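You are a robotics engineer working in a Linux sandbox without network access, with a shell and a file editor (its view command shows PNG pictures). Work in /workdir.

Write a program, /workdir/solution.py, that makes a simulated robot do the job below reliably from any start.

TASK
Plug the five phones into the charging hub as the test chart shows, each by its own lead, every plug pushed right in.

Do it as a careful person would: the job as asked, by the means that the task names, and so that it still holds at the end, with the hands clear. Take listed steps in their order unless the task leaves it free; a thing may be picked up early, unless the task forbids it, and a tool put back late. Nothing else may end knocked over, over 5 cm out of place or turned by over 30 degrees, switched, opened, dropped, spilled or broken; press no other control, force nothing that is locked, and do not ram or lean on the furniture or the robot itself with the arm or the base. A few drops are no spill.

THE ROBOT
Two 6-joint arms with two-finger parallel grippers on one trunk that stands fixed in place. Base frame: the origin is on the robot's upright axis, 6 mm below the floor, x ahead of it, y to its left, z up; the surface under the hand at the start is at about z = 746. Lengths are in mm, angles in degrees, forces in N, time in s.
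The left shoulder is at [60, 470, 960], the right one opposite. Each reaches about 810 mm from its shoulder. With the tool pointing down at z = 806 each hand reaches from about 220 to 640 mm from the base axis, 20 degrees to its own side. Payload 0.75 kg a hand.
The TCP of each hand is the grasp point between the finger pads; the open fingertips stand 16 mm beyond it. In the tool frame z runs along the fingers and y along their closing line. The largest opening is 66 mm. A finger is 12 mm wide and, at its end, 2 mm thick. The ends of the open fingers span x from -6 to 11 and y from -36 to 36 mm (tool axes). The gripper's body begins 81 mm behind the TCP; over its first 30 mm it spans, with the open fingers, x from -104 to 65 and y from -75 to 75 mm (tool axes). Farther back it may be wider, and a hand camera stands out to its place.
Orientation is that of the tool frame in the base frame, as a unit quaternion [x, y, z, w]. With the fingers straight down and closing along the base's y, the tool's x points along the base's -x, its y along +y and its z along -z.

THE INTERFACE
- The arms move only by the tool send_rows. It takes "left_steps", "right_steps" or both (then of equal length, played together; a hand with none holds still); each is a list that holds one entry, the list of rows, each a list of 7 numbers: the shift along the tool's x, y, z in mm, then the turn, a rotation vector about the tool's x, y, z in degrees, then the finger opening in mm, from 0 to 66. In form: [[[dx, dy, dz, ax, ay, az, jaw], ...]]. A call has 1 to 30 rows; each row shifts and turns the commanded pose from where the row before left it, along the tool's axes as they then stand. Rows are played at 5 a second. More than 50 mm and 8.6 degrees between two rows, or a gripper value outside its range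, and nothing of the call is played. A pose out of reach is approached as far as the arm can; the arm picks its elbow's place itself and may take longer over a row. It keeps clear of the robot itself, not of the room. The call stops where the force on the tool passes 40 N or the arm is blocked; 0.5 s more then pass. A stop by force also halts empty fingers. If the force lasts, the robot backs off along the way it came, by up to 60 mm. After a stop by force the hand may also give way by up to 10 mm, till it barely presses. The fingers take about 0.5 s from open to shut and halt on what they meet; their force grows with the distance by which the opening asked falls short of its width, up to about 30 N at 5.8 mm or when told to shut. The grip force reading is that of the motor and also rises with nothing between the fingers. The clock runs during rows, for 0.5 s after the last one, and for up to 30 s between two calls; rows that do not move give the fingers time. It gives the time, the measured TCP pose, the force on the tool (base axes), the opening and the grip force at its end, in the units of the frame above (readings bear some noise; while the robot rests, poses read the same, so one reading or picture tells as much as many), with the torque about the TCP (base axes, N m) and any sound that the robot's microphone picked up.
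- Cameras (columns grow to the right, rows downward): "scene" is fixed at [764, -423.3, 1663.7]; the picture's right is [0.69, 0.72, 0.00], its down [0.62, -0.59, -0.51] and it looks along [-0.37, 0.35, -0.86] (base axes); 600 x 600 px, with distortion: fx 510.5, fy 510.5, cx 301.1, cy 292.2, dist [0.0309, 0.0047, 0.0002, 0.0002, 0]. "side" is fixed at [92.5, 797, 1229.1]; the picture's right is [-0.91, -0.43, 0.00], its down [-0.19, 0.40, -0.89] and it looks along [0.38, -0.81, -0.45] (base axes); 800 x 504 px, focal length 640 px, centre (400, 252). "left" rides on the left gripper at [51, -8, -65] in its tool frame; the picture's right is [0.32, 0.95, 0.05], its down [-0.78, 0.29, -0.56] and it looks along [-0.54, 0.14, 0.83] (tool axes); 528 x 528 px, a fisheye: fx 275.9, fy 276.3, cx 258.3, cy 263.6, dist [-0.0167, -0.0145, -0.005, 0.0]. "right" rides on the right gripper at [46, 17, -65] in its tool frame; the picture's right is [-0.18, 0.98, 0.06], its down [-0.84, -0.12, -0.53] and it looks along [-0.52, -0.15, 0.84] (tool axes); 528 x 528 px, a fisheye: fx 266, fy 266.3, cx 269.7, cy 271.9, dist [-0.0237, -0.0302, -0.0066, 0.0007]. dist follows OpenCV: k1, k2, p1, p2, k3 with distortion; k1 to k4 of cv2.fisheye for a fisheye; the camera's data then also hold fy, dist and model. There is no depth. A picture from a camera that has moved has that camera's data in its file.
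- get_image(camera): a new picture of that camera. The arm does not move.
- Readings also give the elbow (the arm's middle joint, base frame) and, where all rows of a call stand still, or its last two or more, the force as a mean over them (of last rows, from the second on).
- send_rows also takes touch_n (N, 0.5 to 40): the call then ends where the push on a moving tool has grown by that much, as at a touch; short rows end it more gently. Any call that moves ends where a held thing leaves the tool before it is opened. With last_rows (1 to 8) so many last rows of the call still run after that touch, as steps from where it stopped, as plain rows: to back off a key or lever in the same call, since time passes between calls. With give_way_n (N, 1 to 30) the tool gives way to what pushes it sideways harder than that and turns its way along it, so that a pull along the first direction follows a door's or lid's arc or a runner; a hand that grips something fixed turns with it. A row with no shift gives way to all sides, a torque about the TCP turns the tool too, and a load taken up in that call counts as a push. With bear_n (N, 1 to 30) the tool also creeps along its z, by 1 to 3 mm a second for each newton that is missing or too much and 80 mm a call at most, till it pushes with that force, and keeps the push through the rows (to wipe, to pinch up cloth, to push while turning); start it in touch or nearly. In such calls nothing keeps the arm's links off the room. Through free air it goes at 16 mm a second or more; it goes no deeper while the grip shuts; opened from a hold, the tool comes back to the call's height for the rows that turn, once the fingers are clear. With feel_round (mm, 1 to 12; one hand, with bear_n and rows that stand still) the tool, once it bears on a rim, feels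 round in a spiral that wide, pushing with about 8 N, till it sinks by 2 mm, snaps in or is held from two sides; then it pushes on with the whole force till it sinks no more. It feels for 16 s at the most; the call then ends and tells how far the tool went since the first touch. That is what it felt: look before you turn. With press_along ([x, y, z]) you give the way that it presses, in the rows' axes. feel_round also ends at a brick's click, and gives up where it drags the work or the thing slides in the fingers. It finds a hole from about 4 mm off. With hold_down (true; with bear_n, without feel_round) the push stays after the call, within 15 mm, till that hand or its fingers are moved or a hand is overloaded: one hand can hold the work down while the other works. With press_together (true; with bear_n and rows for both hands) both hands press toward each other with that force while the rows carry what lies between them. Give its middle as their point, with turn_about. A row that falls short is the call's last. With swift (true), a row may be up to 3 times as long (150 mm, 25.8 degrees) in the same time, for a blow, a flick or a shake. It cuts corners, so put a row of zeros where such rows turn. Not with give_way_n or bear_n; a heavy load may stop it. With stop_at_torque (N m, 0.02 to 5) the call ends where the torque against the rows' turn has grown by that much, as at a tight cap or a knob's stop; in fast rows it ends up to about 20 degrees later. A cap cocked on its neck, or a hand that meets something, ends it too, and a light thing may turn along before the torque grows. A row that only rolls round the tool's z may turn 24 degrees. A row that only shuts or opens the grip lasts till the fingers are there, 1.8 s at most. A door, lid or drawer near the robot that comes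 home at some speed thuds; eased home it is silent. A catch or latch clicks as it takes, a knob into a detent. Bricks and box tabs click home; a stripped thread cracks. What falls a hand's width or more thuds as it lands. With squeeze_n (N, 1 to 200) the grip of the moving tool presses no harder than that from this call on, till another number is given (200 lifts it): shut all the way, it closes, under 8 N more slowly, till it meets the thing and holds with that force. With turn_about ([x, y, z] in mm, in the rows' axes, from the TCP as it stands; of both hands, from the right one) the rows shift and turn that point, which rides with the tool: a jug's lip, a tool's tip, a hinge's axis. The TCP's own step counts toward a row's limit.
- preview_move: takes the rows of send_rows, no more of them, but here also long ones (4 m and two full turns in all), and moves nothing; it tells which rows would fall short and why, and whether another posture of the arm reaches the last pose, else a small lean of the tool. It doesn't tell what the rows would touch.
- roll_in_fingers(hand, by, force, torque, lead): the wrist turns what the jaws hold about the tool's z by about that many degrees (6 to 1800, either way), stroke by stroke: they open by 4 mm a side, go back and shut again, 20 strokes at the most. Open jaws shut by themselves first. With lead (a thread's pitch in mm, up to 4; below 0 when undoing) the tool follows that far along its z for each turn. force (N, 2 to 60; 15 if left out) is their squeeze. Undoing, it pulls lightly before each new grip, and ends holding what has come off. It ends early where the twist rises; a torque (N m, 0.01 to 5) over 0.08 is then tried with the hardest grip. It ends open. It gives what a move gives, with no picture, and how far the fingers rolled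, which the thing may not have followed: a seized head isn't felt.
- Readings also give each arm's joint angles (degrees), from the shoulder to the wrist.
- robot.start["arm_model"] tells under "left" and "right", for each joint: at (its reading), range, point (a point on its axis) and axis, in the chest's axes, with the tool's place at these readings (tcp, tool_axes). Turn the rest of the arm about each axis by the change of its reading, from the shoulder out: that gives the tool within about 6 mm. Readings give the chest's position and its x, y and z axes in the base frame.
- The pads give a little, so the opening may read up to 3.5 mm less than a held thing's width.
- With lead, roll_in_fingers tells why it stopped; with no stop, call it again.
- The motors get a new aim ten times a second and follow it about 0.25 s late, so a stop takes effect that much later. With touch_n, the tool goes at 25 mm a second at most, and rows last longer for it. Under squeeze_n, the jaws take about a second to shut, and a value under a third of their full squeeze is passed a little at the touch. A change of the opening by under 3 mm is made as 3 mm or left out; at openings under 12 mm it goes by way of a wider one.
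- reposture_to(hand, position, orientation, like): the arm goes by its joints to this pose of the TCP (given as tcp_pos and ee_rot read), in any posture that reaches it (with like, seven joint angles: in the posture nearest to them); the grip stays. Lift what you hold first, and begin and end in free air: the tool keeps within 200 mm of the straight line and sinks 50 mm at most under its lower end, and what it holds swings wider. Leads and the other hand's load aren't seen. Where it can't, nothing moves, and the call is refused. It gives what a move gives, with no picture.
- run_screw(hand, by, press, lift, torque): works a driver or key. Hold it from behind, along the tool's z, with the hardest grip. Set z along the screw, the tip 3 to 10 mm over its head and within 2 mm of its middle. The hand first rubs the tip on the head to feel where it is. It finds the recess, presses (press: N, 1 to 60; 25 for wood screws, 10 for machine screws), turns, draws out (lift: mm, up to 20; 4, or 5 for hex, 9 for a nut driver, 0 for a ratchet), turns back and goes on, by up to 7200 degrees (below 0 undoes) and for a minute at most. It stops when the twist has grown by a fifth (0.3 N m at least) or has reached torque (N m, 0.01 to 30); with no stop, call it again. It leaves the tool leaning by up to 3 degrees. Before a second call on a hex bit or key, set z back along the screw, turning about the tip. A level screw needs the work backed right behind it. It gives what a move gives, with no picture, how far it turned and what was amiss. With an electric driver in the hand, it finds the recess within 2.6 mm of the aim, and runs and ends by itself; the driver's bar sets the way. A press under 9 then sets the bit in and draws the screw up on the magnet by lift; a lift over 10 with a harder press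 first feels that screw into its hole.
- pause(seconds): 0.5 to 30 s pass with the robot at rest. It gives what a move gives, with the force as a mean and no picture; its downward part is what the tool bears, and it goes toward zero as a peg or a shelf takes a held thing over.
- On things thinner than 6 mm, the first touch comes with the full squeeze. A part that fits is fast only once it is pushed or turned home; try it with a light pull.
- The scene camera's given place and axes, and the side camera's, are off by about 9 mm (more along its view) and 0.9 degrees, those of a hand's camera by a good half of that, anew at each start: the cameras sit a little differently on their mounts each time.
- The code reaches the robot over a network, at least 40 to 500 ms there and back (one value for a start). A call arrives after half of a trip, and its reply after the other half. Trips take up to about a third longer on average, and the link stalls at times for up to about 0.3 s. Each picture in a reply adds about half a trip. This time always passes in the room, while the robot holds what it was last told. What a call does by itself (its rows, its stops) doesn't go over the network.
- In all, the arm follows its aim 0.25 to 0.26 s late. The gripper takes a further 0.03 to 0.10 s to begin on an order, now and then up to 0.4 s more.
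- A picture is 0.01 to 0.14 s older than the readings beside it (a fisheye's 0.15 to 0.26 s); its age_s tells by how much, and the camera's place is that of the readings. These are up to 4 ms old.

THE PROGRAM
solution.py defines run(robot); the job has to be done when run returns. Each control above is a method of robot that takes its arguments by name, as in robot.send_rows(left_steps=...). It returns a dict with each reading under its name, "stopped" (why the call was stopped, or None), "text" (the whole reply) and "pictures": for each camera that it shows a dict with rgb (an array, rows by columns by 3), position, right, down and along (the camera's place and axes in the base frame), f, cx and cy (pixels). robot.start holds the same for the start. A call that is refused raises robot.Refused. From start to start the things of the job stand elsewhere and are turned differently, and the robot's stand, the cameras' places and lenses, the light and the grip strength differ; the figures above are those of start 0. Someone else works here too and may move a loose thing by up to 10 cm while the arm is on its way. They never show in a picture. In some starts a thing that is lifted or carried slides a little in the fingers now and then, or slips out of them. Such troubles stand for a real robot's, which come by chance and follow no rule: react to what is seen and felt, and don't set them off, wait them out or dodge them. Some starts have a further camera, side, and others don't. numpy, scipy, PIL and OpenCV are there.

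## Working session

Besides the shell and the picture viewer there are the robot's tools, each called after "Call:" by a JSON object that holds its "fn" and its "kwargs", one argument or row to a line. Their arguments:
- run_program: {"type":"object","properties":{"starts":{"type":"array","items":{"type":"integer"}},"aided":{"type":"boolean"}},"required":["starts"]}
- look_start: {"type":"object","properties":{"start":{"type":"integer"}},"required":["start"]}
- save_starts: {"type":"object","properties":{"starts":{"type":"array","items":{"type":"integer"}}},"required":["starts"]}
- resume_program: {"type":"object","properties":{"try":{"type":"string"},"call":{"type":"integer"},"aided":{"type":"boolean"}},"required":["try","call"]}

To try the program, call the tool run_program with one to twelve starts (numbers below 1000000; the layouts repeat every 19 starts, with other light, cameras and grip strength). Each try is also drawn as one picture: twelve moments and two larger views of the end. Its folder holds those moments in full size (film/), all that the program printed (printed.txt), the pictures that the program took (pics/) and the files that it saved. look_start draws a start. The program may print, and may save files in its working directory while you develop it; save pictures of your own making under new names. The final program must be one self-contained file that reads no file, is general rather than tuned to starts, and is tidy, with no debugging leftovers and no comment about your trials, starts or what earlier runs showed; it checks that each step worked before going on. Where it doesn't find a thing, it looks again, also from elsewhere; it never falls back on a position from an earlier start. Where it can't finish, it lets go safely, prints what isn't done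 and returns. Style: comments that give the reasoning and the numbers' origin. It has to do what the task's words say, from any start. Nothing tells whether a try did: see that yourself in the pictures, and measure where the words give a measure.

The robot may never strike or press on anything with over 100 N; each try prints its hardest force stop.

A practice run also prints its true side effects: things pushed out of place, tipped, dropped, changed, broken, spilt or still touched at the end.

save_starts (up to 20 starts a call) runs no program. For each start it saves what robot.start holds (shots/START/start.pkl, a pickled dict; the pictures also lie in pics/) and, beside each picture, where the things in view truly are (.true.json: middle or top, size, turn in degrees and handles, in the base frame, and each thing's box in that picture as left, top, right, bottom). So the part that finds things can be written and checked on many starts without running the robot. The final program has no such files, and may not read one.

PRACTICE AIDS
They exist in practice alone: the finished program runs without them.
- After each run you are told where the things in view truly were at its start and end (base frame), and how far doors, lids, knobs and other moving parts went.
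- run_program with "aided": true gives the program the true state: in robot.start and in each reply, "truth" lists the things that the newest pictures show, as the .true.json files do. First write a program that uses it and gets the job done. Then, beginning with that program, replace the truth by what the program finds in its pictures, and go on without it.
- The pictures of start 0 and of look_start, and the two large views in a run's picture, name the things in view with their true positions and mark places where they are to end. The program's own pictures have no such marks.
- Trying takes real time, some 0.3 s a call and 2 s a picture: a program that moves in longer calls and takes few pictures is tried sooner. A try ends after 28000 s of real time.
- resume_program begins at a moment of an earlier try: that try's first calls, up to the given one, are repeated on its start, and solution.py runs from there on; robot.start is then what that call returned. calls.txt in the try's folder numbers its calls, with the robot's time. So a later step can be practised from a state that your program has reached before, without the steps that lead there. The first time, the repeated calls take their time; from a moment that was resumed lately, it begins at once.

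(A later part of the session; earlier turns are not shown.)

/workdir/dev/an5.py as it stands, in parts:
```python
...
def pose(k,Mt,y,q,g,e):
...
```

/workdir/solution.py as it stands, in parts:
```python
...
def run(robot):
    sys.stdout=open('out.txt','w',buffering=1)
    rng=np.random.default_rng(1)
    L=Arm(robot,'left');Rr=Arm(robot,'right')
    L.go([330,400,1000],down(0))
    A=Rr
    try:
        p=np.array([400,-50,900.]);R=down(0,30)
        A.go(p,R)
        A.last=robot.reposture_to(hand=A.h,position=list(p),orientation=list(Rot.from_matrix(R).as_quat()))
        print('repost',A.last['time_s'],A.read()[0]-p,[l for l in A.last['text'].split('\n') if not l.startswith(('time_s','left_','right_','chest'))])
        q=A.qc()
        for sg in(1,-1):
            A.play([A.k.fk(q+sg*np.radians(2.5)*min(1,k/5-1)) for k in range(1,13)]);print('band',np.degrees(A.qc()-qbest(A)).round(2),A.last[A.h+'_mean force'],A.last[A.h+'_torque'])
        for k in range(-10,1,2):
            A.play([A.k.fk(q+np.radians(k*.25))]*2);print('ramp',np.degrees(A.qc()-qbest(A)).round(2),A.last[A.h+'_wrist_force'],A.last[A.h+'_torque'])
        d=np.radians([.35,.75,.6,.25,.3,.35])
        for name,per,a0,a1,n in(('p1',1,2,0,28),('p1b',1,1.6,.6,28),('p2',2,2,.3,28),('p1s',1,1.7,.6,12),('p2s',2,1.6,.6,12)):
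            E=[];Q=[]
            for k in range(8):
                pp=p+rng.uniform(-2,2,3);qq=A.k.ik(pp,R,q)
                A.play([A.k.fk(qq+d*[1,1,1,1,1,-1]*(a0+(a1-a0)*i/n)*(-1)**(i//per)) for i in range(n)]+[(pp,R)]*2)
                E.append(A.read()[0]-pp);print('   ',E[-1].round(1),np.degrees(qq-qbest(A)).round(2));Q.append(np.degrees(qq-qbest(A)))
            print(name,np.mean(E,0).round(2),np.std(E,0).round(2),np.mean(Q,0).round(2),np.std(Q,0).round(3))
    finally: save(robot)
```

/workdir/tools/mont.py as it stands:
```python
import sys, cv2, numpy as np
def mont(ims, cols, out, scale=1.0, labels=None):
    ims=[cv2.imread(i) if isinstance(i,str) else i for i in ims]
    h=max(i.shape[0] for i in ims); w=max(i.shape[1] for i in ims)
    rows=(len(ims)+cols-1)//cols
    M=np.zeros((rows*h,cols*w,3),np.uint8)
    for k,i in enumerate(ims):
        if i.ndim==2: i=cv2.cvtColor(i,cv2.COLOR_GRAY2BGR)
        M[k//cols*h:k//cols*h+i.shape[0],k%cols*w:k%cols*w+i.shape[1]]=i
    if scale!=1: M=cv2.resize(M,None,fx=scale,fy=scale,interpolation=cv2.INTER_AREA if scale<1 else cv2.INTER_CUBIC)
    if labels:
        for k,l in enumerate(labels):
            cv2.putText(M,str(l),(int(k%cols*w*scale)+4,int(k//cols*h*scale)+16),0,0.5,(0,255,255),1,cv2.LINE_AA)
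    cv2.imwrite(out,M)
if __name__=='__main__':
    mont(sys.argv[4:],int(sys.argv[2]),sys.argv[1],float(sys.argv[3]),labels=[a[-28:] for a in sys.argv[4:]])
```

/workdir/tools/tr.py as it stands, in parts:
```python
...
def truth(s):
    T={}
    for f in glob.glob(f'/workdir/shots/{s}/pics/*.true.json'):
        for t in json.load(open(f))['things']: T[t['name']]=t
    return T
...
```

```bash
mkdir -p /workdir/src; cd /workdir/src; cat > 00_head.py <<'E'
"""Plug five phones into the charging hub as the test chart shows."""
import itertools

import cv2
import numpy as np
from scipy import ndimage
from scipy.optimize import least_squares, linear_sum_assignment
from scipy.spatial.transform import Rotation

cv2.setNumThreads(1)


class Trouble(Exception):
    """A step did not work; the message says which."""


# ---------------------------------------------------------------- geometry

UP = np.array([0.0, 0.0, 1.0])


def turn(vector):
    """Rotation matrix of a rotation vector (radians)."""
    return cv2.Rodrigues(np.asarray(vector, float))[0]


def turn_vector(matrix):
    return Rotation.from_matrix(matrix).as_rotvec()


def heading(yaw):
    """Level frame whose x points `yaw` radians left of the base's x."""
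    return turn(UP * yaw)


def tool_axes(yaw, lean, roll=0.0):
    """Fingers down, closing across the heading, then leaned so that they point ahead along it (radians)."""
    return heading(yaw) @ turn([roll, 0, 0]) @ turn([0, -lean, 0]) @ np.diag([-1.0, 1.0, -1.0])


def wrap(angle):
    return (angle + np.pi) % (2 * np.pi) - np.pi


def unit(vector):
    return vector / np.linalg.norm(vector, axis=-1, keepdims=True)


def cross(a, b):
    """np.cross without its overhead, which would dominate the kinematics."""
    return a[..., [1, 2, 0]] * b[..., [2, 0, 1]] - a[..., [2, 0, 1]] * b[..., [1, 2, 0]]


def blur(image, sigma):
    return cv2.GaussianBlur(image, (0, 0), sigma)


def masked_blur(image, mask, sigma):
    """Local mean over the masked pixels alone."""
    weight = blur(mask, sigma) + 1e-4
    if image.ndim == 3:
        return blur(image * mask[..., None], sigma) / weight[..., None]
    return blur(image * mask, sigma) / weight


def peak(score):
    """Sub-pixel (row, column) of a map's maximum, its value and its weakest curvature; None on the border."""
    i, j = np.unravel_index(score.argmax(), score.shape)
    if not (0 < i < score.shape[0] - 1 and 0 < j < score.shape[1] - 1):
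        return None
    s = score[i - 1:i + 2, j - 1:j + 2].tolist()
    gi, gj = (s[2][1] - s[0][1]) / 2, (s[1][2] - s[1][0]) / 2
    a, c = 2 * s[1][1] - s[2][1] - s[0][1], 2 * s[1][1] - s[1][2] - s[1][0]
    b = (s[2][0] + s[0][2] - s[2][2] - s[0][0]) / 4
    det = a * c - b * b
    if det <= 1e-12:
        return np.array([i, j], float), s[1][1], 0.0
    shift = np.clip([(c * gi - b * gj) / det, (a * gj - b * gi) / det], -1, 1)
    return shift + [i, j], s[1][1], (a + c) / 2 - np.hypot((a - c) / 2, b)


E
cat > 10_arm.py <<'E'
# ---------------------------------------------------------------- the arms

JOINTS = [0, 1, 3, 4, 5, 6]     # the third of the seven readings is a joint that this arm lacks
JAW_OPEN = 66.0
FINGER_END = 16.0               # the fingertips stand this far beyond the TCP

# What calibration finds for an arm, and how far each part is expected to be off (radians, mm, pixels).
ZEROS, MOUNT_SHIFT, MOUNT_TURN, FLEX, BASE_SHIFT, BASE_TILT, LENS = (
    slice(0, 6), slice(6, 9), slice(9, 12), slice(12, 18), slice(18, 21), slice(21, 23), slice(23, 26))
ERROR_SPREAD = np.r_[[0.02] * 3, [0.05] * 3, [5.0] * 3, [0.008] * 3, [0.001] * 3, [0.005] * 3,
                     [1.5] * 3, [0.005] * 2, 0.003, 1.0, 1.0]


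class Chain:
    """One arm's kinematics: as the motors read it, and as it truly stands once calibrated."""

    def __init__(self, start, side):
        model = start["arm_model"][side]
        chest, axes = np.array(start["chest position"]), np.array(start["chest axes"])
        self.at = np.radians(model["at"])[JOINTS]
        self.range = np.radians(model["range"])[JOINTS]
        self.points = np.array(model["point"])[JOINTS] @ axes + chest
        self.axes = unit(np.array(model["axis"])[JOINTS] @ axes)
        self.tcp = np.array(model["tcp"]) @ axes + chest
        self.tool = Rotation.from_matrix((np.array(model["tool_axes"]) @ axes).T).as_matrix()
        eye, eye_axes = picture_pose(start["pictures"][side])
        self.given_mount = self.tool.T @ (eye - self.tcp), self.tool.T @ eye_axes
        self.errors = np.zeros(len(ERROR_SPREAD))

    def links(self, q):
        """TCP, tool axes, and each joint's axis and a point on it."""
        R, shift = np.eye(3), np.zeros(3)
        axes, points = np.empty((6, 3)), np.empty((6, 3))
        for j in range(6):
            axes[j], points[j] = R @ self.axes[j], R @ self.points[j] + shift
            R = R @ turn(self.axes[j] * (q[j] - self.at[j]))
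            shift = points[j] - R @ self.points[j]
        return R @ self.tcp + shift, R @ self.tool, axes, points

    def jacobian(self, q, point=None):
        tcp, _, axes, points = self.links(q)
        return np.vstack([cross(axes, (tcp if point is None else point) - points).T, axes.T])

    def weight(self, q):
        """Torque of gravity on each joint (N m), with rough masses: only its pattern matters, its size is fitted."""
        tcp, _, axes, points = self.links(q)
        torque = np.zeros(6)
        for kg, place, last in ((0.8, 0.3 * points[1] + 0.7 * points[2], 2), (0.75, points[3], 3),
                                (0.9, 0.58 * points[4] + 0.42 * tcp, 5)):
            torque[:last] -= kg * 9.81e-3 * cross(axes, place - points)[:last, 2]
        return torque

    def solve(self, p, R, q):
        """Motor angles near q at which the pose is read; None where there are none."""
        q = np.array(q, float)
        for _ in range(30):
            tcp, tool, axes, points = self.links(q)
            J = np.vstack([cross(axes, tcp - points).T, axes.T * 200])
            miss = np.r_[p - tcp, cv2.Rodrigues(R @ tool.T)[0].ravel() * 200]
            if miss @ miss < 1e-4:
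                return q
            step = np.linalg.solve(J.T @ J + np.eye(6), J.T @ miss)
            q += step * min(1.0, 0.4 / np.abs(step).max())
            q[2] = max(q[2], 0.22)      # the elbow is straight at 11 degrees; never go through that
        return None

    def true_pose(self, q):
        e = self.errors
        tcp, tool, _, points = self.links(q + e[ZEROS] + e[FLEX] * self.weight(q))
        tilt = turn([*e[BASE_TILT], 0])
        return points[1] + tilt @ (tcp - points[1]) + e[BASE_SHIFT], tilt @ tool

    def true_solve(self, p, R, q):
        """Motor angles at which the tool truly has this pose; None where there are none."""
        e = self.errors
        tilt, shoulder = turn([*e[BASE_TILT], 0]), self.points[1]
        bent = self.solve(shoulder + tilt.T @ (p - e[BASE_SHIFT] - shoulder), tilt.T @ R, q + e[ZEROS])
        return None if bent is None else bent - e[ZEROS] - e[FLEX] * self.weight(bent - e[ZEROS])

    def mount(self):
        """The camera's true place and axes in the tool frame."""
        return (self.given_mount[0] + self.errors[MOUNT_SHIFT],
                turn(self.errors[MOUNT_TURN]) @ self.given_mount[1])

    def room(self, p, R):
        """Degrees left to the nearest joint stop, straight elbow or straight wrist; below 0 if out of reach."""
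        wrist = p - R[:, 2] * np.linalg.norm(self.tcp - self.points[4]) - self.points[1]
        swing = np.arctan2(wrist[1], wrist[0])
        twist = wrap(swing - np.arctan2(-R[0, 1], R[1, 1]))
        q = self.true_solve(p, R, np.array([swing, 0.5, 1.5, 0, 1.1, twist]) * [self.axes[0, 2], 1, 1, 1, 1, self.axes[0, 2]])
        if q is None:
            return -90.0
        # The elbow counts half: it turns twice as far as the shoulder for the same reach.
        return np.degrees(min((q - self.range[:, 0]).min(), (self.range[:, 1] - q).min(),
                              (q[2] - np.radians(24)) / 2, q[4] - np.radians(10)))


class Arm:
    """Moves one hand to true poses.

    Each joint is a spring with dry friction: it rests `sag` from its order and starts to move only once the
    order is a further `band` away. Both are learned from the moves themselves and added to every order.
    """

    def __init__(self, robot, side):
        self.robot, self.side = robot, side
        self.sign = 1.0 if side == "left" else -1.0
        self.chain = Chain(robot.start, side)
        self.lens = Lens(robot.start["pictures"][side])
        self.take_reading(robot.start)
        self.order = self.q.copy()
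        self.jaw = JAW_OPEN
        self.way = np.zeros(6)          # the side of its friction band on which each joint's order lies
        self.trim = np.zeros(6)         # what the fitted lag missed at the present posture
        self.lags = [[] for _ in range(6)]
        self.lag_fit = self.first_lag_fit()

    @staticmethod
    def first_lag_fit():
        """Per joint: offset, sag per N m, band, band per N m; sizes typical of this kind of arm."""
        return np.radians([[0, 0, 0.3, 0], [0, -0.09, 0.25, 0.05], [0, -0.1, 0.3, 0.07],
                           [0, -0.3, 0.15, 0], [0, -0.3, 0.2, 0], [0, 0, 0.25, 0]])

    def take_reading(self, reply):
        """The joint angles come in tenths of a degree (1 mm at the hand); the TCP reading sharpens them."""
        self.reply = reply
        q = np.radians(reply[self.side + "_joint angles"])[JOINTS]
        tcp, tool, _, _ = self.chain.links(q)
        read = Rotation.from_quat(reply[self.side + "_ee_rot"]).as_matrix()
        weight = np.array([20.0] * 3 + [1000.0] * 3)
        miss = np.r_[reply[self.side + "_tcp_pos"] - tcp, turn_vector(read @ tool.T)] * weight
        J = self.chain.jacobian(q) * weight[:, None]
        self.q = q + np.linalg.solve(J.T @ J + np.eye(6) * 1e6, J.T @ miss)
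        self.p, self.R = self.chain.true_pose(self.q)
        self.width = reply[self.side + "_width"]
        self.force = np.array(reply.get(self.side + "_mean force", reply[self.side + "_wrist_force"]))

    def lag(self, q, way):
        """How far the order must lie from q to bring each joint there, moving in the sense `way`."""
        load = self.chain.weight(q)
        return (self.lag_fit * np.c_[np.ones(6), load, way, way * np.abs(load)]).sum(1)

    def learn_lag(self, moved):
        load = self.chain.weight(self.q)
        prior = np.diag([0.05, 4.0, 0.5, 25.0])
        for j in np.flatnonzero(moved):
            self.lags[j].append([1, load[j], self.way[j], self.way[j] * abs(load[j]), self.order[j] - self.q[j]])
            rows = np.array(self.lags[j][-120:])
            A, b = rows[:, :4], rows[:, 4]
            self.lag_fit[j] = np.linalg.solve(A.T @ A + prior, A.T @ b + prior @ self.first_lag_fit()[j])

    def rows(self, orders):
        """Rows that take the ordered pose through these joint orders, split where one would be too long."""
        rows = []
        for order in orders:
            p0, R0 = self.chain.links(self.order)[:2]
            p1, R1 = self.chain.links(order)[:2]
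            twist = turn_vector(R0.T @ R1)
            parts = int(max(np.linalg.norm(p1 - p0) / 49, np.degrees(np.linalg.norm(twist)) / 8.4)) + 1
            for k in range(parts):
                shift = (R0 @ turn(twist * k / parts)).T @ (p1 - p0) / parts
                rows.append([float(v) for v in (*shift, *np.degrees(twist / parts), self.jaw)])
            self.order = np.array(order)
        return rows

    def play(self, orders, **options):
        rows = self.rows(orders)
        for k in range(0, len(rows), 30):
            self.take_reading(self.robot.send_rows(**{self.side + "_steps": [rows[k:k + 30]]}, **options))
            if self.reply["stopped"] or "out of reach" in self.reply["text"]:
                why = self.reply["stopped"] or "out of reach"
                self.regain()
                raise Trouble(f"the {self.side} arm was stopped ({why})")

    def regain(self):
        """After a stop the robot's order is unknown; reposture_to sets it to a known pose."""
        order = self.q + self.lag(self.q, np.zeros(6))
        p, R = self.chain.links(order)[:2]
        like = np.insert(np.degrees(order), 2, 0.0)
        try:
            self.take_reading(self.robot.reposture_to(hand=self.side, position=p.tolist(), like=like.tolist(),
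                                                      orientation=Rotation.from_matrix(R).as_quat().tolist()))
        except self.robot.Refused:
            pass
        self.order, self.way = order, np.zeros(6)

    def path(self, poses, step):
        """Joint angles along straight lines through the poses, at most `step` mm or step/5 degrees apart."""
        p0, R0, q, path = self.p, self.R, self.q, []
        for p, R in poses:
            twist = turn_vector(R0.T @ R)
            count = int(max(np.linalg.norm(p - p0), 5 * np.degrees(np.linalg.norm(twist))) / step) + 1
            for k in range(1, count + 1):
                found = self.chain.true_solve(p0 + (p - p0) * k / count, R0 @ turn(twist * k / count), q)
                margin = np.radians(1.0)
                if found is not None and ((found > self.chain.range[:, 0] + margin)
                                          & (found < self.chain.range[:, 1] - margin)).all():
                    q = found
                    path.append(q)
                elif k == count:
                    raise Trouble(f"the {self.side} arm does not reach {np.round(p)}")
            p0, R0 = np.asarray(p, float), R
        return path

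    def move(self, *poses, step=30.0, **options):
        """Go through true poses in free air."""
        path = self.path([(np.asarray(p, float), R) for p, R in poses], step)
        if len(path) > 2:               # ease into the end, so that no joint coasts past it
            path[-1:] = [path[-2] + (path[-1] - path[-2]) * share for share in (0.6, 0.9, 1.0)]
        orders, before, run = [], self.q, np.zeros(6)
        for q in path:
            change = q - before
            run = np.where(change * run < 0, 0, run) + change
            self.way = np.clip(self.way + change / np.radians(0.1), -1, 1)
            self.trim *= np.exp(-np.abs(change).max() / np.radians(15))
            orders.append(q + self.lag(q, self.way) + self.trim)
            before = q
        self.play(orders + orders[-1:], **options)
        moved = (np.abs(run) > np.radians(0.5)) & (np.abs(path[-1] - self.q) < np.radians(2.0))
        self.learn_lag(moved)
        missed = self.order - self.q - self.lag(self.q, self.way)
        self.trim += 0.6 * moved * (missed - self.trim)

    def grip(self, jaw, rows=3, **options):
        self.jaw = float(jaw)
        self.play([self.order] * rows, **options)

    def look(self):
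        return View(self, self.robot.get_image(camera=self.side)["pictures"][self.side])


E
cat > 20_view.py <<'E'
# ---------------------------------------------------------------- pictures and self-calibration

def picture_pose(picture):
    axes = np.array([picture["right"], picture["down"], picture["along"]], float).T
    return np.array(picture["position"], float), Rotation.from_matrix(axes).as_matrix()


class Lens:
    """A hand camera's fisheye."""

    FIELD = 1.02        # radians off the axis that the round picture still covers

    def __init__(self, picture):
        self.given = np.array([picture["f"], picture.get("fy", picture["f"]), picture["cx"], picture["cy"]], float)
        self.k = np.array(picture["dist"], float)
        self.size = picture["rgb"].shape[1::-1]
        self.angles = np.linspace(0, 1.3, 1300)
        self.radii = self.bend(self.angles)
        self.wood = None
        self.correct(np.zeros(3))
        columns, rows = np.meshgrid(np.arange(self.size[0]), np.arange(self.size[1]))
        self.pixels = np.stack([columns, rows], -1).astype(np.float32)
        inside = (np.linalg.norm(self.pixels - self.c, axis=-1) < 0.505 * self.size[0])
        self.inside = inside & (self.rays(self.pixels)[..., 2] > np.cos(self.FIELD))

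    def correct(self, errors):
        self.f, self.c = self.given[:2] * (1 + errors[0]), self.given[2:] + errors[1:]

    def bend(self, angle):
        a2, k = angle * angle, self.k
        return angle * (1 + a2 * (k[0] + a2 * (k[1] + a2 * (k[2] + a2 * k[3]))))

    def project(self, points):
        across = np.hypot(points[..., 0], points[..., 1]) + 1e-9
        angle = np.arctan2(across, points[..., 2])
        radius = np.where(angle < 1.3, self.bend(angle), 3.0)       # far off the picture where the model ends
        return points[..., :2] * (radius / across)[..., None] * self.f + self.c

    def rays(self, pixels):
        flat = (pixels - self.c) / self.f
        radius = np.hypot(flat[..., 0], flat[..., 1]) + 1e-12
        angle = np.interp(radius, self.radii, self.angles)
        return np.concatenate([flat * (np.sin(angle) / radius)[..., None], np.cos(angle)[..., None]], -1)


def chroma(rgb):
    """Colour without brightness: logs of red over green and blue over green."""
    logs = np.log(rgb + 12.0)
    return np.stack([logs[..., 0] - logs[..., 1], logs[..., 2] - logs[..., 1]], -1)


class View:
    """A picture from a hand, with the joint angles at which it was taken."""

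    def __init__(self, arm, picture):
        self.chain, self.lens, self.side = arm.chain, arm.lens, arm.side
        self.rgb, self.width = np.asarray(picture["rgb"]), arm.width
        # The picture's pose has more digits than the joint readings.
        eye, axes = picture_pose(picture)
        tool = axes @ self.chain.given_mount[1].T
        q = self.chain.solve(eye - tool @ self.chain.given_mount[0], tool, arm.q)
        self.q = arm.q if q is None else q
        self.slack = np.zeros(6)        # what calibration leaves over at this posture, per joint
        self.place()

    def place(self):
        self.tcp, self.tool = self.chain.true_pose(self.q + self.slack)
        shift, axes = self.chain.mount()
        self.eye, self.axes = self.tcp + self.tool @ shift, self.tool @ axes

    def project(self, points):
        return self.lens.project((points - self.eye) @ self.axes)

    def rays(self, pixels):
        return self.lens.rays(pixels) @ self.axes.T

    def on_level(self, pixels, z):
        rays = self.rays(pixels)
        return self.eye + rays * ((z - self.eye[2]) / np.minimum(rays[..., 2:], -0.02))

    def sample(self, image, points):
        return cv2.remap(image, self.project(points).astype(np.float32), None, cv2.INTER_LINEAR)

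    def bare_wood(self):
        """Mask of the pixels that have the bench's colour."""
        rgb = blur(self.rgb.astype(np.float32), 1.5)
        tint, level = self.lens.wood
        off = (chroma(rgb) - tint) / [0.16, 0.12 + 0.25 * abs(tint[1])]
        mask = ((off ** 2).sum(-1) < 1) & (rgb[..., 1] > 0.4 * level) & self.lens.inside
        mask = cv2.morphologyEx(mask.astype(np.uint8), cv2.MORPH_CLOSE, np.ones((2, 2)))
        return cv2.erode(mask, np.ones((7, 7)))


class Bench:
    """Calibrates both arms and cameras on the grain of the bench top.

    A speck seen from two places must come out at one spot of one level plane. Thousands of such matches fix
    the joints' zeros, the cameras' mounts and the bench's height, which takes the readings' errors from
    several degrees down to about a pixel.
    """

    SLACK = np.radians([0.03, 0.03, 0.04, 0.05, 0.05, 0.06])        # scatter of single postures about the fit

    def __init__(self, arms):
        self.chains = [arm.chain for arm in arms]
        self.z = self.first_z = 742.0       # the task's figure, good to about a centimetre; fitted below
        self.views, self.matches, self.marks = [], {}, []

    def learn_wood(self, views):
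        """The bench's colour for one camera: the median of what lies on the strip below the hands."""
        found = []
        for view in views:
            spots = view.on_level(view.lens.pixels[::4, ::4], self.z)
            rgb = view.rgb[::4, ::4].astype(np.float32)
            near = np.linalg.norm(spots - view.eye, axis=-1) < 1.4 * (view.eye[2] - self.z)
            found.append(rgb[near & (spots[..., 0] > 260) & view.lens.inside[::4, ::4] & (rgb[..., 0] > 60)])
        found = np.concatenate(found)
        views[0].lens.wood = np.median(chroma(found), 0), np.median(found[:, 1])

    def add(self, view):
        view.wood = view.bare_wood()
        self.views.append(view)

    def footprint(self, view):
        """Which cells of a 12 mm grid over the bench this view shows as bare wood, and not too obliquely."""
        x, y = np.meshgrid(np.arange(200, 800, 12.0), np.arange(-620, 620, 12.0))
        spots = np.stack([x, y, np.full_like(x, self.z)], -1)
        steep = np.linalg.norm(spots - view.eye, axis=-1) < 2.2 * (view.eye[2] - self.z)
        return ((view.sample(view.wood, spots) > 0) & steep).ravel().astype(np.float32)

    def match(self, a, b, coarse):
        """Lay view b over view a by way of the bench plane and find what shift is left at the specks."""
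        if a.eye[2] < b.eye[2]:
            a, b = b, a                 # work at the resolution of the farther view
        shrink, half, reach = (2, 12, 20) if coarse else (1, 11, 4)
        knots = a.lens.pixels[::4, ::4] + 1.5
        spots = a.on_level(knots, self.z)
        steep = np.ones(knots.shape[:2], bool)
        for view in (a, b):
            steep &= np.linalg.norm(spots - view.eye, axis=-1) < 2.6 * (view.eye[2] - self.z)
        warp = cv2.resize(b.project(spots).astype(np.float32), a.lens.size)
        steep = cv2.resize(steep.astype(np.uint8), a.lens.size)
        closer = (a.eye[2] - self.z) / (b.eye[2] - self.z)
        greys = [np.log(view.rgb[..., :2].sum(-1, dtype=np.float32) + 10) for view in (a, b)]
        greys[1] = cv2.remap(blur(greys[1], 0.4 * closer), warp, None, cv2.INTER_CUBIC)
        masks = [a.wood * steep, cv2.remap(b.wood, warp, None, cv2.INTER_NEAREST) * steep]
        grain = []
        for k in (0, 1):
            grey, masks[k] = (cv2.resize(image.astype(np.float32), None, fx=1 / shrink, fy=1 / shrink,
                                         interpolation=cv2.INTER_AREA) for image in (greys[k], masks[k]))
            grain.append((masked_blur(grey, masks[k], 0.9) - masked_blur(grey, masks[k], 3.5)) * masks[k])
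        usable = (cv2.blur(masks[0] * masks[1], (2 * half + 1,) * 2) > 0.85).astype(np.uint8)
        specks = cv2.goodFeaturesToTrack(grain[0], 50, 0.005, 12 if coarse else 16, mask=usable, blockSize=9)
        if specks is None:
            return
        edge = half + reach
        first, second = (np.pad(image, edge) for image in grain)
        pairs = []
        for x, y in specks[:, 0].astype(int):
            patch = first[y + reach:y + reach + 2 * half + 1, x + reach:x + reach + 2 * half + 1]
            best = peak(cv2.matchTemplate(second[y:y + 2 * edge + 1, x:x + 2 * edge + 1], patch, cv2.TM_CCOEFF_NORMED))
            if best and best[1] > 0.55 and best[2] > 0.03:
                pairs.append([x, y, x + best[0][1] - reach, y + best[0][0] - reach])
        if len(pairs) < 8:
            return
        pairs = (np.array(pairs) + 0.5) * shrink - 0.5
        here, there = a.on_level(pairs[:, :2], self.z), a.on_level(pairs[:, 2:], self.z)
        _, agree = cv2.findHomography(here[:, :2], there[:, :2], cv2.RANSAC, 0.8 * shrink)
        if agree is not None and agree.sum() >= max(8, 0.4 * len(pairs)):
            agree = agree.ravel() > 0
            self.matches.pop((b, a), None)
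            self.matches[a, b] = pairs[agree, :2], b.project(there[agree])

    def link(self, views, partners, coarse=False):
        """Match each of the views with those it overlaps most; the other hand's count double, to tie the arms."""
        cover = np.array([self.footprint(view) for view in self.views])
        done = set()
        for view in views:
            shared = cover @ cover[self.views.index(view)]
            for k, other in enumerate(self.views):
                heights = sorted((view.eye[2] - self.z, other.eye[2] - self.z))
                fresh = other is not view and (other, view) not in done and shared[k] > 12
                shared[k] *= fresh * (heights[0] / heights[1]) ** 2 * (1 if other.side == view.side else 2)
            for k in np.argsort(-shared)[:partners]:
                if shared[k] > 0:
                    done.add((view, self.views[k]))
                    self.match(view, self.views[k], coarse)

    def spot_slopes(self, view, pixels):
        """Where pixels meet the bench, and how that moves with the camera's place, turn and lens."""
        spots = view.on_level(np.stack([pixels, pixels + [0.01, 0], pixels + [0, 0.01]]), self.z)
        arm = spots[0] - view.eye
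        slide = np.zeros((len(pixels), 2, 3))
        slide[:, 0, 0] = slide[:, 1, 1] = 1
        slide[:, :, 2] = -arm[:, :2] / arm[:, 2:]
        per_pixel = (spots[1:, :, :2] - spots[0, :, :2]).transpose(1, 2, 0) / 0.01
        zoom = -per_pixel @ (pixels - view.lens.c)[..., None]
        return spots[0, :, :2], np.concatenate([slide, cross(arm[:, None], slide), zoom, -per_pixel], 2)

    def camera_slopes(self, view):
        """How a view's place, turn and lens move with its arm's errors."""
        slopes = np.zeros((9, len(ERROR_SPREAD)))
        slopes[:6, ZEROS] = view.chain.jacobian(view.q + view.chain.errors[ZEROS], view.eye)
        slopes[:6, FLEX] = slopes[:6, ZEROS] * view.chain.weight(view.q)
        slopes[:3, MOUNT_SHIFT] = slopes[3:6, MOUNT_TURN] = view.tool
        slopes[:3, BASE_SHIFT] = slopes[6:, LENS] = np.eye(3)
        slopes[:3, BASE_TILT] = cross(np.eye(3)[:2], view.eye - view.chain.points[1]).T
        slopes[3:5, BASE_TILT] = np.eye(2)
        return slopes

    def adjust(self, tolerances):
        """Gauss-Newton on all matches; each tolerance (pixels) is one round's scale for discounting bad ones."""
        size, count = len(ERROR_SPREAD), len(self.views)
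        shared = 2 * size + 1
        slot = {view: np.arange(9 * k, 9 * k + 9) for k, view in enumerate(self.views)}
        for tolerance in tolerances:
            H, g, misses = np.zeros((9 * count, 9 * count)), np.zeros(9 * count), []
            for (a, b), (in_a, in_b) in self.matches.items():
                (here, Ja), (there, Jb) = self.spot_slopes(a, in_a), self.spot_slopes(b, in_b)
                miss = here - there
                Ja[:, :, 2] -= miss / (a.eye[2] - self.z)       # a miss is an angle: shrinking the scene is no gain
                pixel = np.linalg.norm(Ja[:, :, 7:], axis=(1, 2)) / np.sqrt(2)
                misses.append(np.linalg.norm(miss, axis=1) / pixel)
                weight = 1 / (1 + (misses[-1] / tolerance) ** 2) / (max(tolerance, 0.35) * pixel) ** 2
                J = np.concatenate([Ja, -Jb], 2)
                weighted, index = (J * weight[:, None, None]).reshape(-1, 18), np.r_[slot[a], slot[b]]
                H[np.ix_(index, index)] += weighted.T @ J.reshape(-1, 18)
                g[index] += weighted.T @ miss.ravel()
            G = np.zeros((9 * count, shared + 6 * count))
            for k, view in enumerate(self.views):
                first, slopes = self.chains.index(view.chain) * size, self.camera_slopes(view)
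                G[slot[view], first:first + size] = slopes
                G[slot[view], shared + 6 * k:shared + 6 * k + 6] = slopes[:, ZEROS]
                G[9 * k + 2, shared - 1] = -1
            slack = np.concatenate([view.slack for view in self.views])
            x = np.r_[self.chains[0].errors, self.chains[1].errors, self.z - self.first_z, slack]
            prior = 1 / np.r_[ERROR_SPREAD ** 2, ERROR_SPREAD ** 2, 15.0 ** 2, np.tile(self.SLACK, count) ** 2 + slack ** 2 / 9]
            H, g = G.T @ H @ G + np.diag(prior), G.T @ g + prior * x
            for chain, misfit in self.marks:
                index = self.chains.index(chain) * size + np.arange(size)
                miss, J = misfit()
                H[np.ix_(index, index)] += J.T @ J
                g[index] += J.T @ miss
            x -= np.linalg.solve(H, g)
            self.chains[0].errors, self.chains[1].errors = x[:size], x[size:2 * size]
            self.z = self.first_z + x[shared - 1]
            for view, own in zip(self.views, x[shared:].reshape(-1, 6)):
                view.slack = own
                view.lens.correct(view.chain.errors[LENS])
                view.place()
        return np.median(np.concatenate(misses)) if misses else np.inf

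    def calibrate(self):
        """From errors of some degrees: neighbouring views first, as they differ least, then all, then finely."""
        for chain in self.chains:
            own = [view for view in self.views if view.chain is chain]
            for a, b in zip(own, own[1:]):
                self.match(a, b, coarse=True)
        self.adjust([30, 10, 3, 1])
        self.link(self.views, 3, coarse=True)
        self.adjust([30, 10, 3, 1, 0.6])
        self.matches = {}
        self.link(self.views, 4)
        return self.adjust([2, 0.6, 0.3, 0.3])


E
cat > ../dev/harness.py <<'E'


# ---- development harness
import pickle as _pk, sys as _sys, time as _time, types as _types, traceback as _tb, os as _os
np.set_printoptions(suppress=True, linewidth=200, precision=2)
_mod = _types.ModuleType('sol'); _sys.modules['sol'] = _mod
for _k, _v in list(globals().items()):
    if isinstance(_v, type) and _v.__module__ == __name__: _v.__module__ = 'sol'; setattr(_mod, _k, _v)
class _Rob:
    def __init__(s, r):
        s.r = r; s.start = r.start; s.Refused = r.Refused; s.f = open('log.pkl', 'wb'); _pk.dump(('start', {}, dict(r.start)), s.f); s.n = 0; s.t = 0; s.truth = {t['name']: t for t in r.start.get('truth') or []}
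    def __getattr__(s, k):
        def call(**kw):
            s.n += 1
            try: o = getattr(s.r, k)(**kw)
            except s.Refused as e:
                print('REFUSED', k, e); _pk.dump((k, kw, str(e)), s.f); raise
            s.t = o.get('time_s', s.t)
            for t in o.get('truth') or []: s.truth[t['name']] = t
            ex = [l for l in o['text'].split('\n') if not l.startswith(('time_s', 'left_', 'right_', 'chest', 'left joints', 'right joints', 'head pan', 'taken'))]
            if ex and k != 'preview_move': print('   ROBOT:', ex)
            o2 = dict(o); o2['pictures'] = {c: {a: b for a, b in p.items() if a != 'rgb'} for c, p in o['pictures'].items()}
            for c, p in o['pictures'].items(): o2['pictures'][c]['png'] = cv2.imencode('.png', p['rgb'], [cv2.IMWRITE_PNG_COMPRESSION, 1])[1]
            _pk.dump((k, kw, o2), s.f); s.f.flush()
            return o
        return call
ROB = None
def print(*a):
    import builtins; builtins.print(f'[{ROB.n} {ROB.t:.0f}s cpu{_time.process_time():.0f}]' if ROB else '', *a, flush=True)
class _P(_pk.Pickler):
    def persistent_id(s, o): return 'rob' if o is ROB else None
class _U(_pk.Unpickler):
    def persistent_load(s, i): return ROB
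def snapshot(o):
    with open(f'snap_{ROB.n}.pkl', 'wb') as f: _P(f).dump(o)
    print('snapshot', ROB.n)
def restore(p): return _U(open(p, 'rb')).load()
_run = run
def run(robot):
    global ROB
    _sys.stdout = open('out.txt', 'w', buffering=1); ROB = _Rob(robot)
    try: _run(ROB)
    except BaseException: print(_tb.format_exc()); _sys.stderr.write('CRASH ' + _tb.format_exc()[-300:])
E
cat > ../dev/replay.py <<'E'
import os
os.environ['OMP_NUM_THREADS']=os.environ['OPENBLAS_NUM_THREADS']='1'
import pickle,glob,sys,types,cv2,numpy as np
sys.path.insert(0,'/workdir/tools')
from mont import mont
np.set_printoptions(suppress=True,linewidth=200,precision=2)
def load_src(extra=()):
    m=types.ModuleType('sol');sys.modules['sol']=m
    for f in sorted(glob.glob('/workdir/src/*.py'))+list(extra): exec(compile(open(f).read(),f,'exec'),m.__dict__)
    return m
def load_log(run):
    L=[];f=open(f'/workdir/runs/{run}/log.pkl','rb')
    while True:
        try:L.append(pickle.load(f))
        except Exception:return L
def unpack(o):
    o=dict(o);o['pictures']={c:(dict(p,rgb=cv2.imdecode(p['png'],1)) if 'png' in p else p) for c,p in o['pictures'].items()};return o
class End(BaseException):pass
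class Replay:
    class Refused(Exception):pass
    def __init__(s,run):s.L=load_log(run);s.start=s.L[0][2];s.n=0
    def __getattr__(s,k):
        if k.startswith('__'):raise AttributeError(k)
        def call(**kw):
            s.n+=1
            if s.n>=len(s.L) or s.L[s.n][0]!=k:raise End(f'{s.n} {k}')
            if isinstance(s.L[s.n][2],str):raise s.Refused(s.L[s.n][2])
            return unpack(s.L[s.n][2])
        return call
def views_of(S,rob,arms,lo=0,hi=10**9):
    V=[]
    for n,(k,kw,o) in enumerate(rob.L[:hi+1]):
        if isinstance(o,str) or n==0:continue
        if 'left_tcp_pos' in o:last=o
        if k=='get_image' and kw['camera'] in('left','right') and n>=lo:
            a=arms[kw['camera']=='right'];a.take_reading(last);v=S.View(a,unpack(o)['pictures'][a.side]);v.n=n;v.truth=o.get('truth');V.append(v)
    return V
def save(o,p,rob):
    class P(pickle.Pickler):
        def persistent_id(s,x):return 'rob' if x is rob else None
    with open(p,'wb') as f:P(f).dump(o)
def restore(p,rob=None):
    class U(pickle.Unpickler):
        def persistent_load(s,i):return rob
    return U(open(p,'rb')).load()
def up(v):return cv2.rotate(v.rgb[:,:,::-1].copy(),cv2.ROTATE_180)
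E
cat > ../build.sh <<'E'
#!/bin/bash
# usage: build.sh [extra files...]  -> development build;  build.sh final -> final program
cd /workdir
if [ "$1" = final ]; then cat src/*.py > solution.py; else cat src/*.py "$@" dev/harness.py > solution.py; fi
python3 -m py_compile solution.py
E
chmod +x ../build.sh
cat > ../dev/exp_survey.py <<'E'
SURVEY = [(340,200,240,0,0,0),(360,300,230,0,-10,0),(380,430,210,-20,-10,-10),(480,470,190,-40,0,0),(560,450,180,-10,12,10),
          (580,340,170,20,15,0),(520,290,170,45,-5,-10),(430,330,150,30,-20,10),(400,400,120,0,-25,-15),(370,260,130,-30,-10,15),(360,150,150,-50,0,0),
          (370,60,170,-20,-10,0),(380,20,200,0,10,0),(470,120,190,0,20,0)]
def run(robot):
    arms=[Arm(robot,'left'),Arm(robot,'right')];bench=Bench(arms)
    for arm in arms: arm.move(([330,arm.sign*400,1000],tool_axes(0,0)))
    for arm in arms:
        V=[]
        for x,y,h,ya,le,ro in SURVEY:
            p=np.array([x,arm.sign*y,bench.z+h]);arm.move((p,tool_axes(*np.radians([ya*arm.sign,le,ro*arm.sign]))));print(arm.side,arm.p-p)
            V.append(arm.look())
        arm.move(([330,arm.sign*400,1000],tool_axes(0,0)))
        bench.learn_wood(V)
        for v in V:bench.add(v)
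    print(bench.calibrate(),bench.z)
    ph=[t for t in robot.start['truth'] if 'phone' in t['name']][0]
    yaw=np.radians(ph['yaw']+90);Z=heading(yaw)
    idx=['pink','black','green','purple','orange'].index(ph['name'].split()[0])
    c=np.array(ph['centre'])+Z@[0,(idx-2)*ph['size'][1]*.6,-ph['size'][1]*.5];c[2]=bench.z
    for arm in arms:
        arm.move((c+Z@[-190,arm.sign*200,150],tool_axes(yaw,0)))
        for x,y,z,ya,le in[(-100,165,110,0,10),(-110,165,85,-20,20),(-110,85,85,0,20),(-100,85,110,-20,15),(-110,0,85,-25,25),(-190,95,75,0,0),(-190,95,45,-20,10),(-190,50,40,0,10),(-190,0,45,-20,10),(-190,0,120,-20,10)]:
            p=c+Z@[x,arm.sign*y,z];R=tool_axes(yaw+np.radians(ya)*arm.sign,np.radians(le))
            if arm.chain.room(p,R)<4:print('skip',p);continue
            arm.move((p,R));print(arm.side,arm.p-p);arm.look()
        arm.move(([330,arm.sign*400,1000],tool_axes(0,0)))
        for j in(40,20):arm.grip(j);arm.look()
        arm.grip(66)
        print(np.degrees(arm.lag_fit))
E
cd /workdir; cat > dev/mock.py <<'E'
from replay import *
from scipy.spatial.transform import Rotation as Rot
class Mock:
    class Refused(Exception):pass
    def __init__(s,S,n=0):
        s.start=pickle.load(open(f'/workdir/shots/{n}/start.pkl','rb'))
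if __name__=='__main__':
    S=load_src(['/workdir/dev/exp_survey.py']);r=Mock(S)
    for h in('left','right'):
        a=S.Arm(r,h)
        print([round(a.chain.room(np.array([x,a.sign*y,742+hh]),S.tool_axes(*np.radians([ya*a.sign,le,ro*a.sign])))) for x,y,hh,ya,le,ro in S.SURVEY])
        print(len(a.rows(a.path([(np.array([330,a.sign*400,1000]),S.tool_axes(0,0))],30))))
E
cd dev; python3 mock.py; ../build.sh dev/exp_survey.py
```

```text
[36, 38, 41, 35, 31, 25, 29, 31, 38, 39, 34, 15, 16, 25]
9
[36, 38, 41, 35, 31, 25, 29, 31, 38, 39, 34, 15, 16, 25]
9
```

Call:
{"fn": "run_program", "kwargs": {
  "starts": [7,1],
  "aided": true
}}

```text
start 7: the program ran to its end; ended at 155 s after 108 calls; force stops 0; side effects: none; picture: runs/007_start7/film.png
truly, at the start (base frame, mm): red test lead middle [337.0, 349.0, 735.0]; wide red plug middle [421.0, 450.0, 738.0], turned -57.0 degrees; slim red plug middle [443.0, 414.0, 737.0], turned -57.0 degrees; white test lead middle [403.0, 443.0, 737.0]; wide white plug middle [523.0, 405.0, 738.0], turned -117.0 degrees; slim white plug middle [503.0, 368.0, 737.0], turned -117.0 degrees; blue test lead middle [369.0, -238.0, 735.0]; wide blue plug middle [398.0, -129.0, 738.0], turned -49.0 degrees; slim blue plug middle [472.0, -139.0, 737.0], turned -27.0 degrees; yellow test lead middle [432.0, 526.0, 735.0]; wide yellow plug middle [551.0, 482.0, 738.0], turned -102.0 degrees; slim yellow plug middle [540.0, 465.0, 737.0], turned -120.0 degrees; grey test lead middle [571.0, -255.0, 735.0]; wide grey plug middle [709.0, -285.0, 738.0], turned -122.0 degrees; slim grey plug middle [653.0, -337.0, 737.0], turned -92.0 degrees; purple phone middle [574.0, -1.0, 802.0], turned -86.0 degrees
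truly, at the end (base frame, mm): red test lead middle [337.0, 349.0, 735.0]; wide red plug middle [421.0, 450.0, 738.0], turned -57.0 degrees; slim red plug middle [443.0, 414.0, 737.0], turned -57.0 degrees; white test lead middle [403.0, 443.0, 737.0]; wide white plug middle [523.0, 405.0, 738.0], turned -117.0 degrees; slim white plug middle [503.0, 368.0, 737.0], turned -117.0 degrees; blue test lead middle [369.0, -238.0, 735.0]; wide blue plug middle [398.0, -129.0, 738.0], turned -49.0 degrees; slim blue plug middle [472.0, -139.0, 737.0], turned -27.0 degrees; yellow test lead middle [432.0, 526.0, 735.0]; wide yellow plug middle [551.0, 482.0, 738.0], turned -102.0 degrees; slim yellow plug middle [540.0, 465.0, 737.0], turned -120.0 degrees; grey test lead middle [571.0, -255.0, 735.0]; wide grey plug middle [709.0, -285.0, 738.0], turned -122.0 degrees; slim grey plug middle [653.0, -337.0, 737.0], turned -92.0 degrees; pink phone middle [558.0, 252.0, 802.0], turned -86.0 degrees

start 1: the program ran to its end; ended at 189 s after 114 calls; force stops 0; side effects: none; picture: runs/007_start1/film.png
truly, at the start (base frame, mm): red test lead middle [501.0, 209.0, 739.0]; wide red plug middle [635.0, 270.0, 741.0], turned -66.0 degrees; slim red plug middle [604.0, 221.0, 740.0], turned -65.0 degrees; white test lead middle [332.0, 171.0, 739.0]; wide white plug middle [398.0, 252.0, 741.0], turned -61.0 degrees; slim white plug middle [453.0, 251.0, 740.0], turned -53.0 degrees; blue test lead middle [292.0, -272.0, 739.0]; wide blue plug middle [438.0, -244.0, 741.0], turned -84.0 degrees; slim blue plug middle [385.0, -302.0, 740.0], turned -66.0 degrees; yellow test lead middle [403.0, 383.0, 739.0]; wide yellow plug middle [476.0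, 403.0, 741.0], turned -116.0 degrees; slim yellow plug middle [560.0, 391.0, 740.0], turned -78.0 degrees; grey test lead middle [358.0, -452.0, 739.0]; wide grey plug middle [471.0, -381.0, 741.0], turned -79.0 degrees; slim grey plug middle [486.0, -469.0, 740.0], turned -99.0 degrees; purple phone middle [570.0, -131.0, 807.0], turned -94.0 degrees
truly, at the end (base frame, mm): red test lead middle [501.0, 209.0, 739.0]; wide red plug middle [635.0, 270.0, 741.0], turned -66.0 degrees; slim red plug middle [604.0, 221.0, 740.0], turned -65.0 degrees; white test lead middle [332.0, 171.0, 739.0]; wide white plug middle [398.0, 252.0, 741.0], turned -61.0 degrees; slim white plug middle [453.0, 251.0, 740.0], turned -53.0 degrees; blue test lead middle [292.0, -272.0, 739.0]; wide blue plug middle [438.0, -244.0, 741.0], turned -84.0 degrees; slim blue plug middle [385.0, -302.0, 740.0], turned -66.0 degrees; yellow test lead middle [403.0, 383.0, 739.0]; wide yellow plug middle [476.0, 403.0, 741.0], turned -116.0 degrees; slim yellow plug middle [560.0, 391.0, 740.0], turned -78.0 degrees; grey test lead middle [358.0, -452.0, 739.0]; wide grey plug middle [471.0, -381.0, 741.0], turned -79.0 degrees; slim grey plug middle [486.0, -469.0, 740.0], turned -99.0 degrees; orange phone middle [563.0, -217.0, 807.0], turned -94.0 degrees
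```

```bash
cd /workdir; cut -c1-200 runs/007_start7/out.txt | tail -62; grep -v 'left\|right' runs/007_start1/out.txt
```

```text
[3 9s cpu0] left [0.7 0.  0.9]
[5 11s cpu1] left [ 0.41  0.2  -0.81]
[7 13s cpu1] left [ 0.6 -1.3  0.4]
[9 16s cpu1] left [1.01 0.3  0.79]
[11 18s cpu1] left [0.92 0.4  1.7 ]
[13 21s cpu1] left [-0.3  -0.8   0.49]
[15 24s cpu1] left [ 1.51 -0.2  -1.51]
[17 26s cpu1] left [-0.1  0.9  1.1]
[19 29s cpu1] left [ 0.61 -1.8   0.4 ]
[21 32s cpu1] left [1.92 2.19 0.3 ]
[23 34s cpu1] left [ 2.21  1.19 -0.3 ]
[25 37s cpu1] left [2.81 1.29 1.  ]
[27 40s cpu1] left [ 2.   0.3 -0.2]
[29 42s cpu1] left [ 1.  -0.5  2.2]
[32 48s cpu1] right [-1.1  2.9  3.7]
[34 51s cpu1] right [-1.5   2.7  -0.21]
[36 53s cpu1] right [ 0.01  1.91 -1.91]
[38 55s cpu1] right [-0.01  3.4  -3.  ]
[40 58s cpu1] right [-0.6  -0.19 -1.3 ]
[42 61s cpu1] right [0.31 0.7  2.59]
[44 63s cpu1] right [-0.39  0.4  -1.9 ]
[46 66s cpu1] right [0.9 0.2 0.3]
[48 69s cpu1] right [-0.39  2.9   0.19]
[50 72s cpu2] right [2.11 0.5  2.5 ]
[52 74s cpu2] right [ 1.39 -0.9   2.2 ]
[54 77s cpu2] right [0.71 0.51 3.  ]
[56 79s cpu2] right [ 2.71 -0.89  3.  ]
[58 82s cpu2] right [-0.69  1.12  0.7 ]
[60 85s cpu8] 0.09935052978481304 733.7466726089227
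[62 96s cpu8] left [0.03 0.57 1.2 ]
[64 99s cpu8] left [ 2.25 -0.52  2.25]
[66 101s cpu8] left [-0.01  2.18  0.34]
[68 103s cpu8] left [0.08 1.07 1.35]
[70 106s cpu8] left [1.18 1.54 0.93]
[72 108s cpu9] left [1.64 0.43 1.21]
[74 110s cpu9] left [2.43 0.16 2.42]
[76 113s cpu9] left [1.61 1.71 0.36]
[78 115s cpu9] left [1.18 2.49 0.08]
[80 117s cpu9] left [ 0.74  1.22 -0.15]
[87 126s cpu9] [[-0.    0.    0.28  0.  ]
 [ 0.7  -0.18  0.19  0.07]
 [ 0.57 -0.06  0.22  0.04]
 [ 0.26 -0.21  0.11 -0.  ]
 [-0.37 -0.32  0.19 -0.  ]
 [-0.06  0.    0.28  0.  ]]
[89 132s cpu9] right [-0.61  3.03  1.03]
[91 134s cpu9] right [0.76 1.2  1.45]
[93 136s cpu9] right [1.33 0.32 2.52]
[95 138s cpu9] right [-0.31  1.41  1.55]
[96 138s cpu9] skip [458.37  75.72 818.75]
[97 141s cpu9] right [1.55 0.99 1.28]
[99 143s cpu9] right [1.42 0.64 0.95]
[101 145s cpu9] right [2.02 0.09 2.15]
[102 145s cpu9] skip [378.56  70.14 778.75]
[102 145s cpu9] skip [378.56  70.14 853.75]
[108 155s cpu9] [[ 0.16  0.    0.2   0.  ]
 [ 0.65 -0.11  0.13  0.06]
 [ 0.03 -0.06  0.2   0.04]
 [-0.54 -0.22  0.04 -0.01]
 [ 0.12 -0.36  0.11 -0.  ]
 [ 0.41  0.    0.16  0.  ]]
[60 100s cpu8] 0.1088592229993164 737.7704320441459
[87 148s cpu9] [[ 0.02  0.    0.22  0.  ]
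 [ 0.77 -0.16  0.38  0.04]
 [ 0.13  0.01  0.22  0.01]
 [-0.08 -0.22  0.06 -0.01]
 [-0.16 -0.41  0.09  0.  ]
 [ 0.09  0.    0.21  0.  ]]
[114 188s cpu9] [[ 0.13  0.    0.28  0.  ]
 [ 0.54 -0.13  0.17  0.05]
 [ 0.65 -0.18  0.1   0.04]
 [-0.44 -0.2   0.06 -0.  ]
 [ 0.07 -0.31  0.21 -0.  ]
 [ 0.28  0.    0.17  0.  ]]
```

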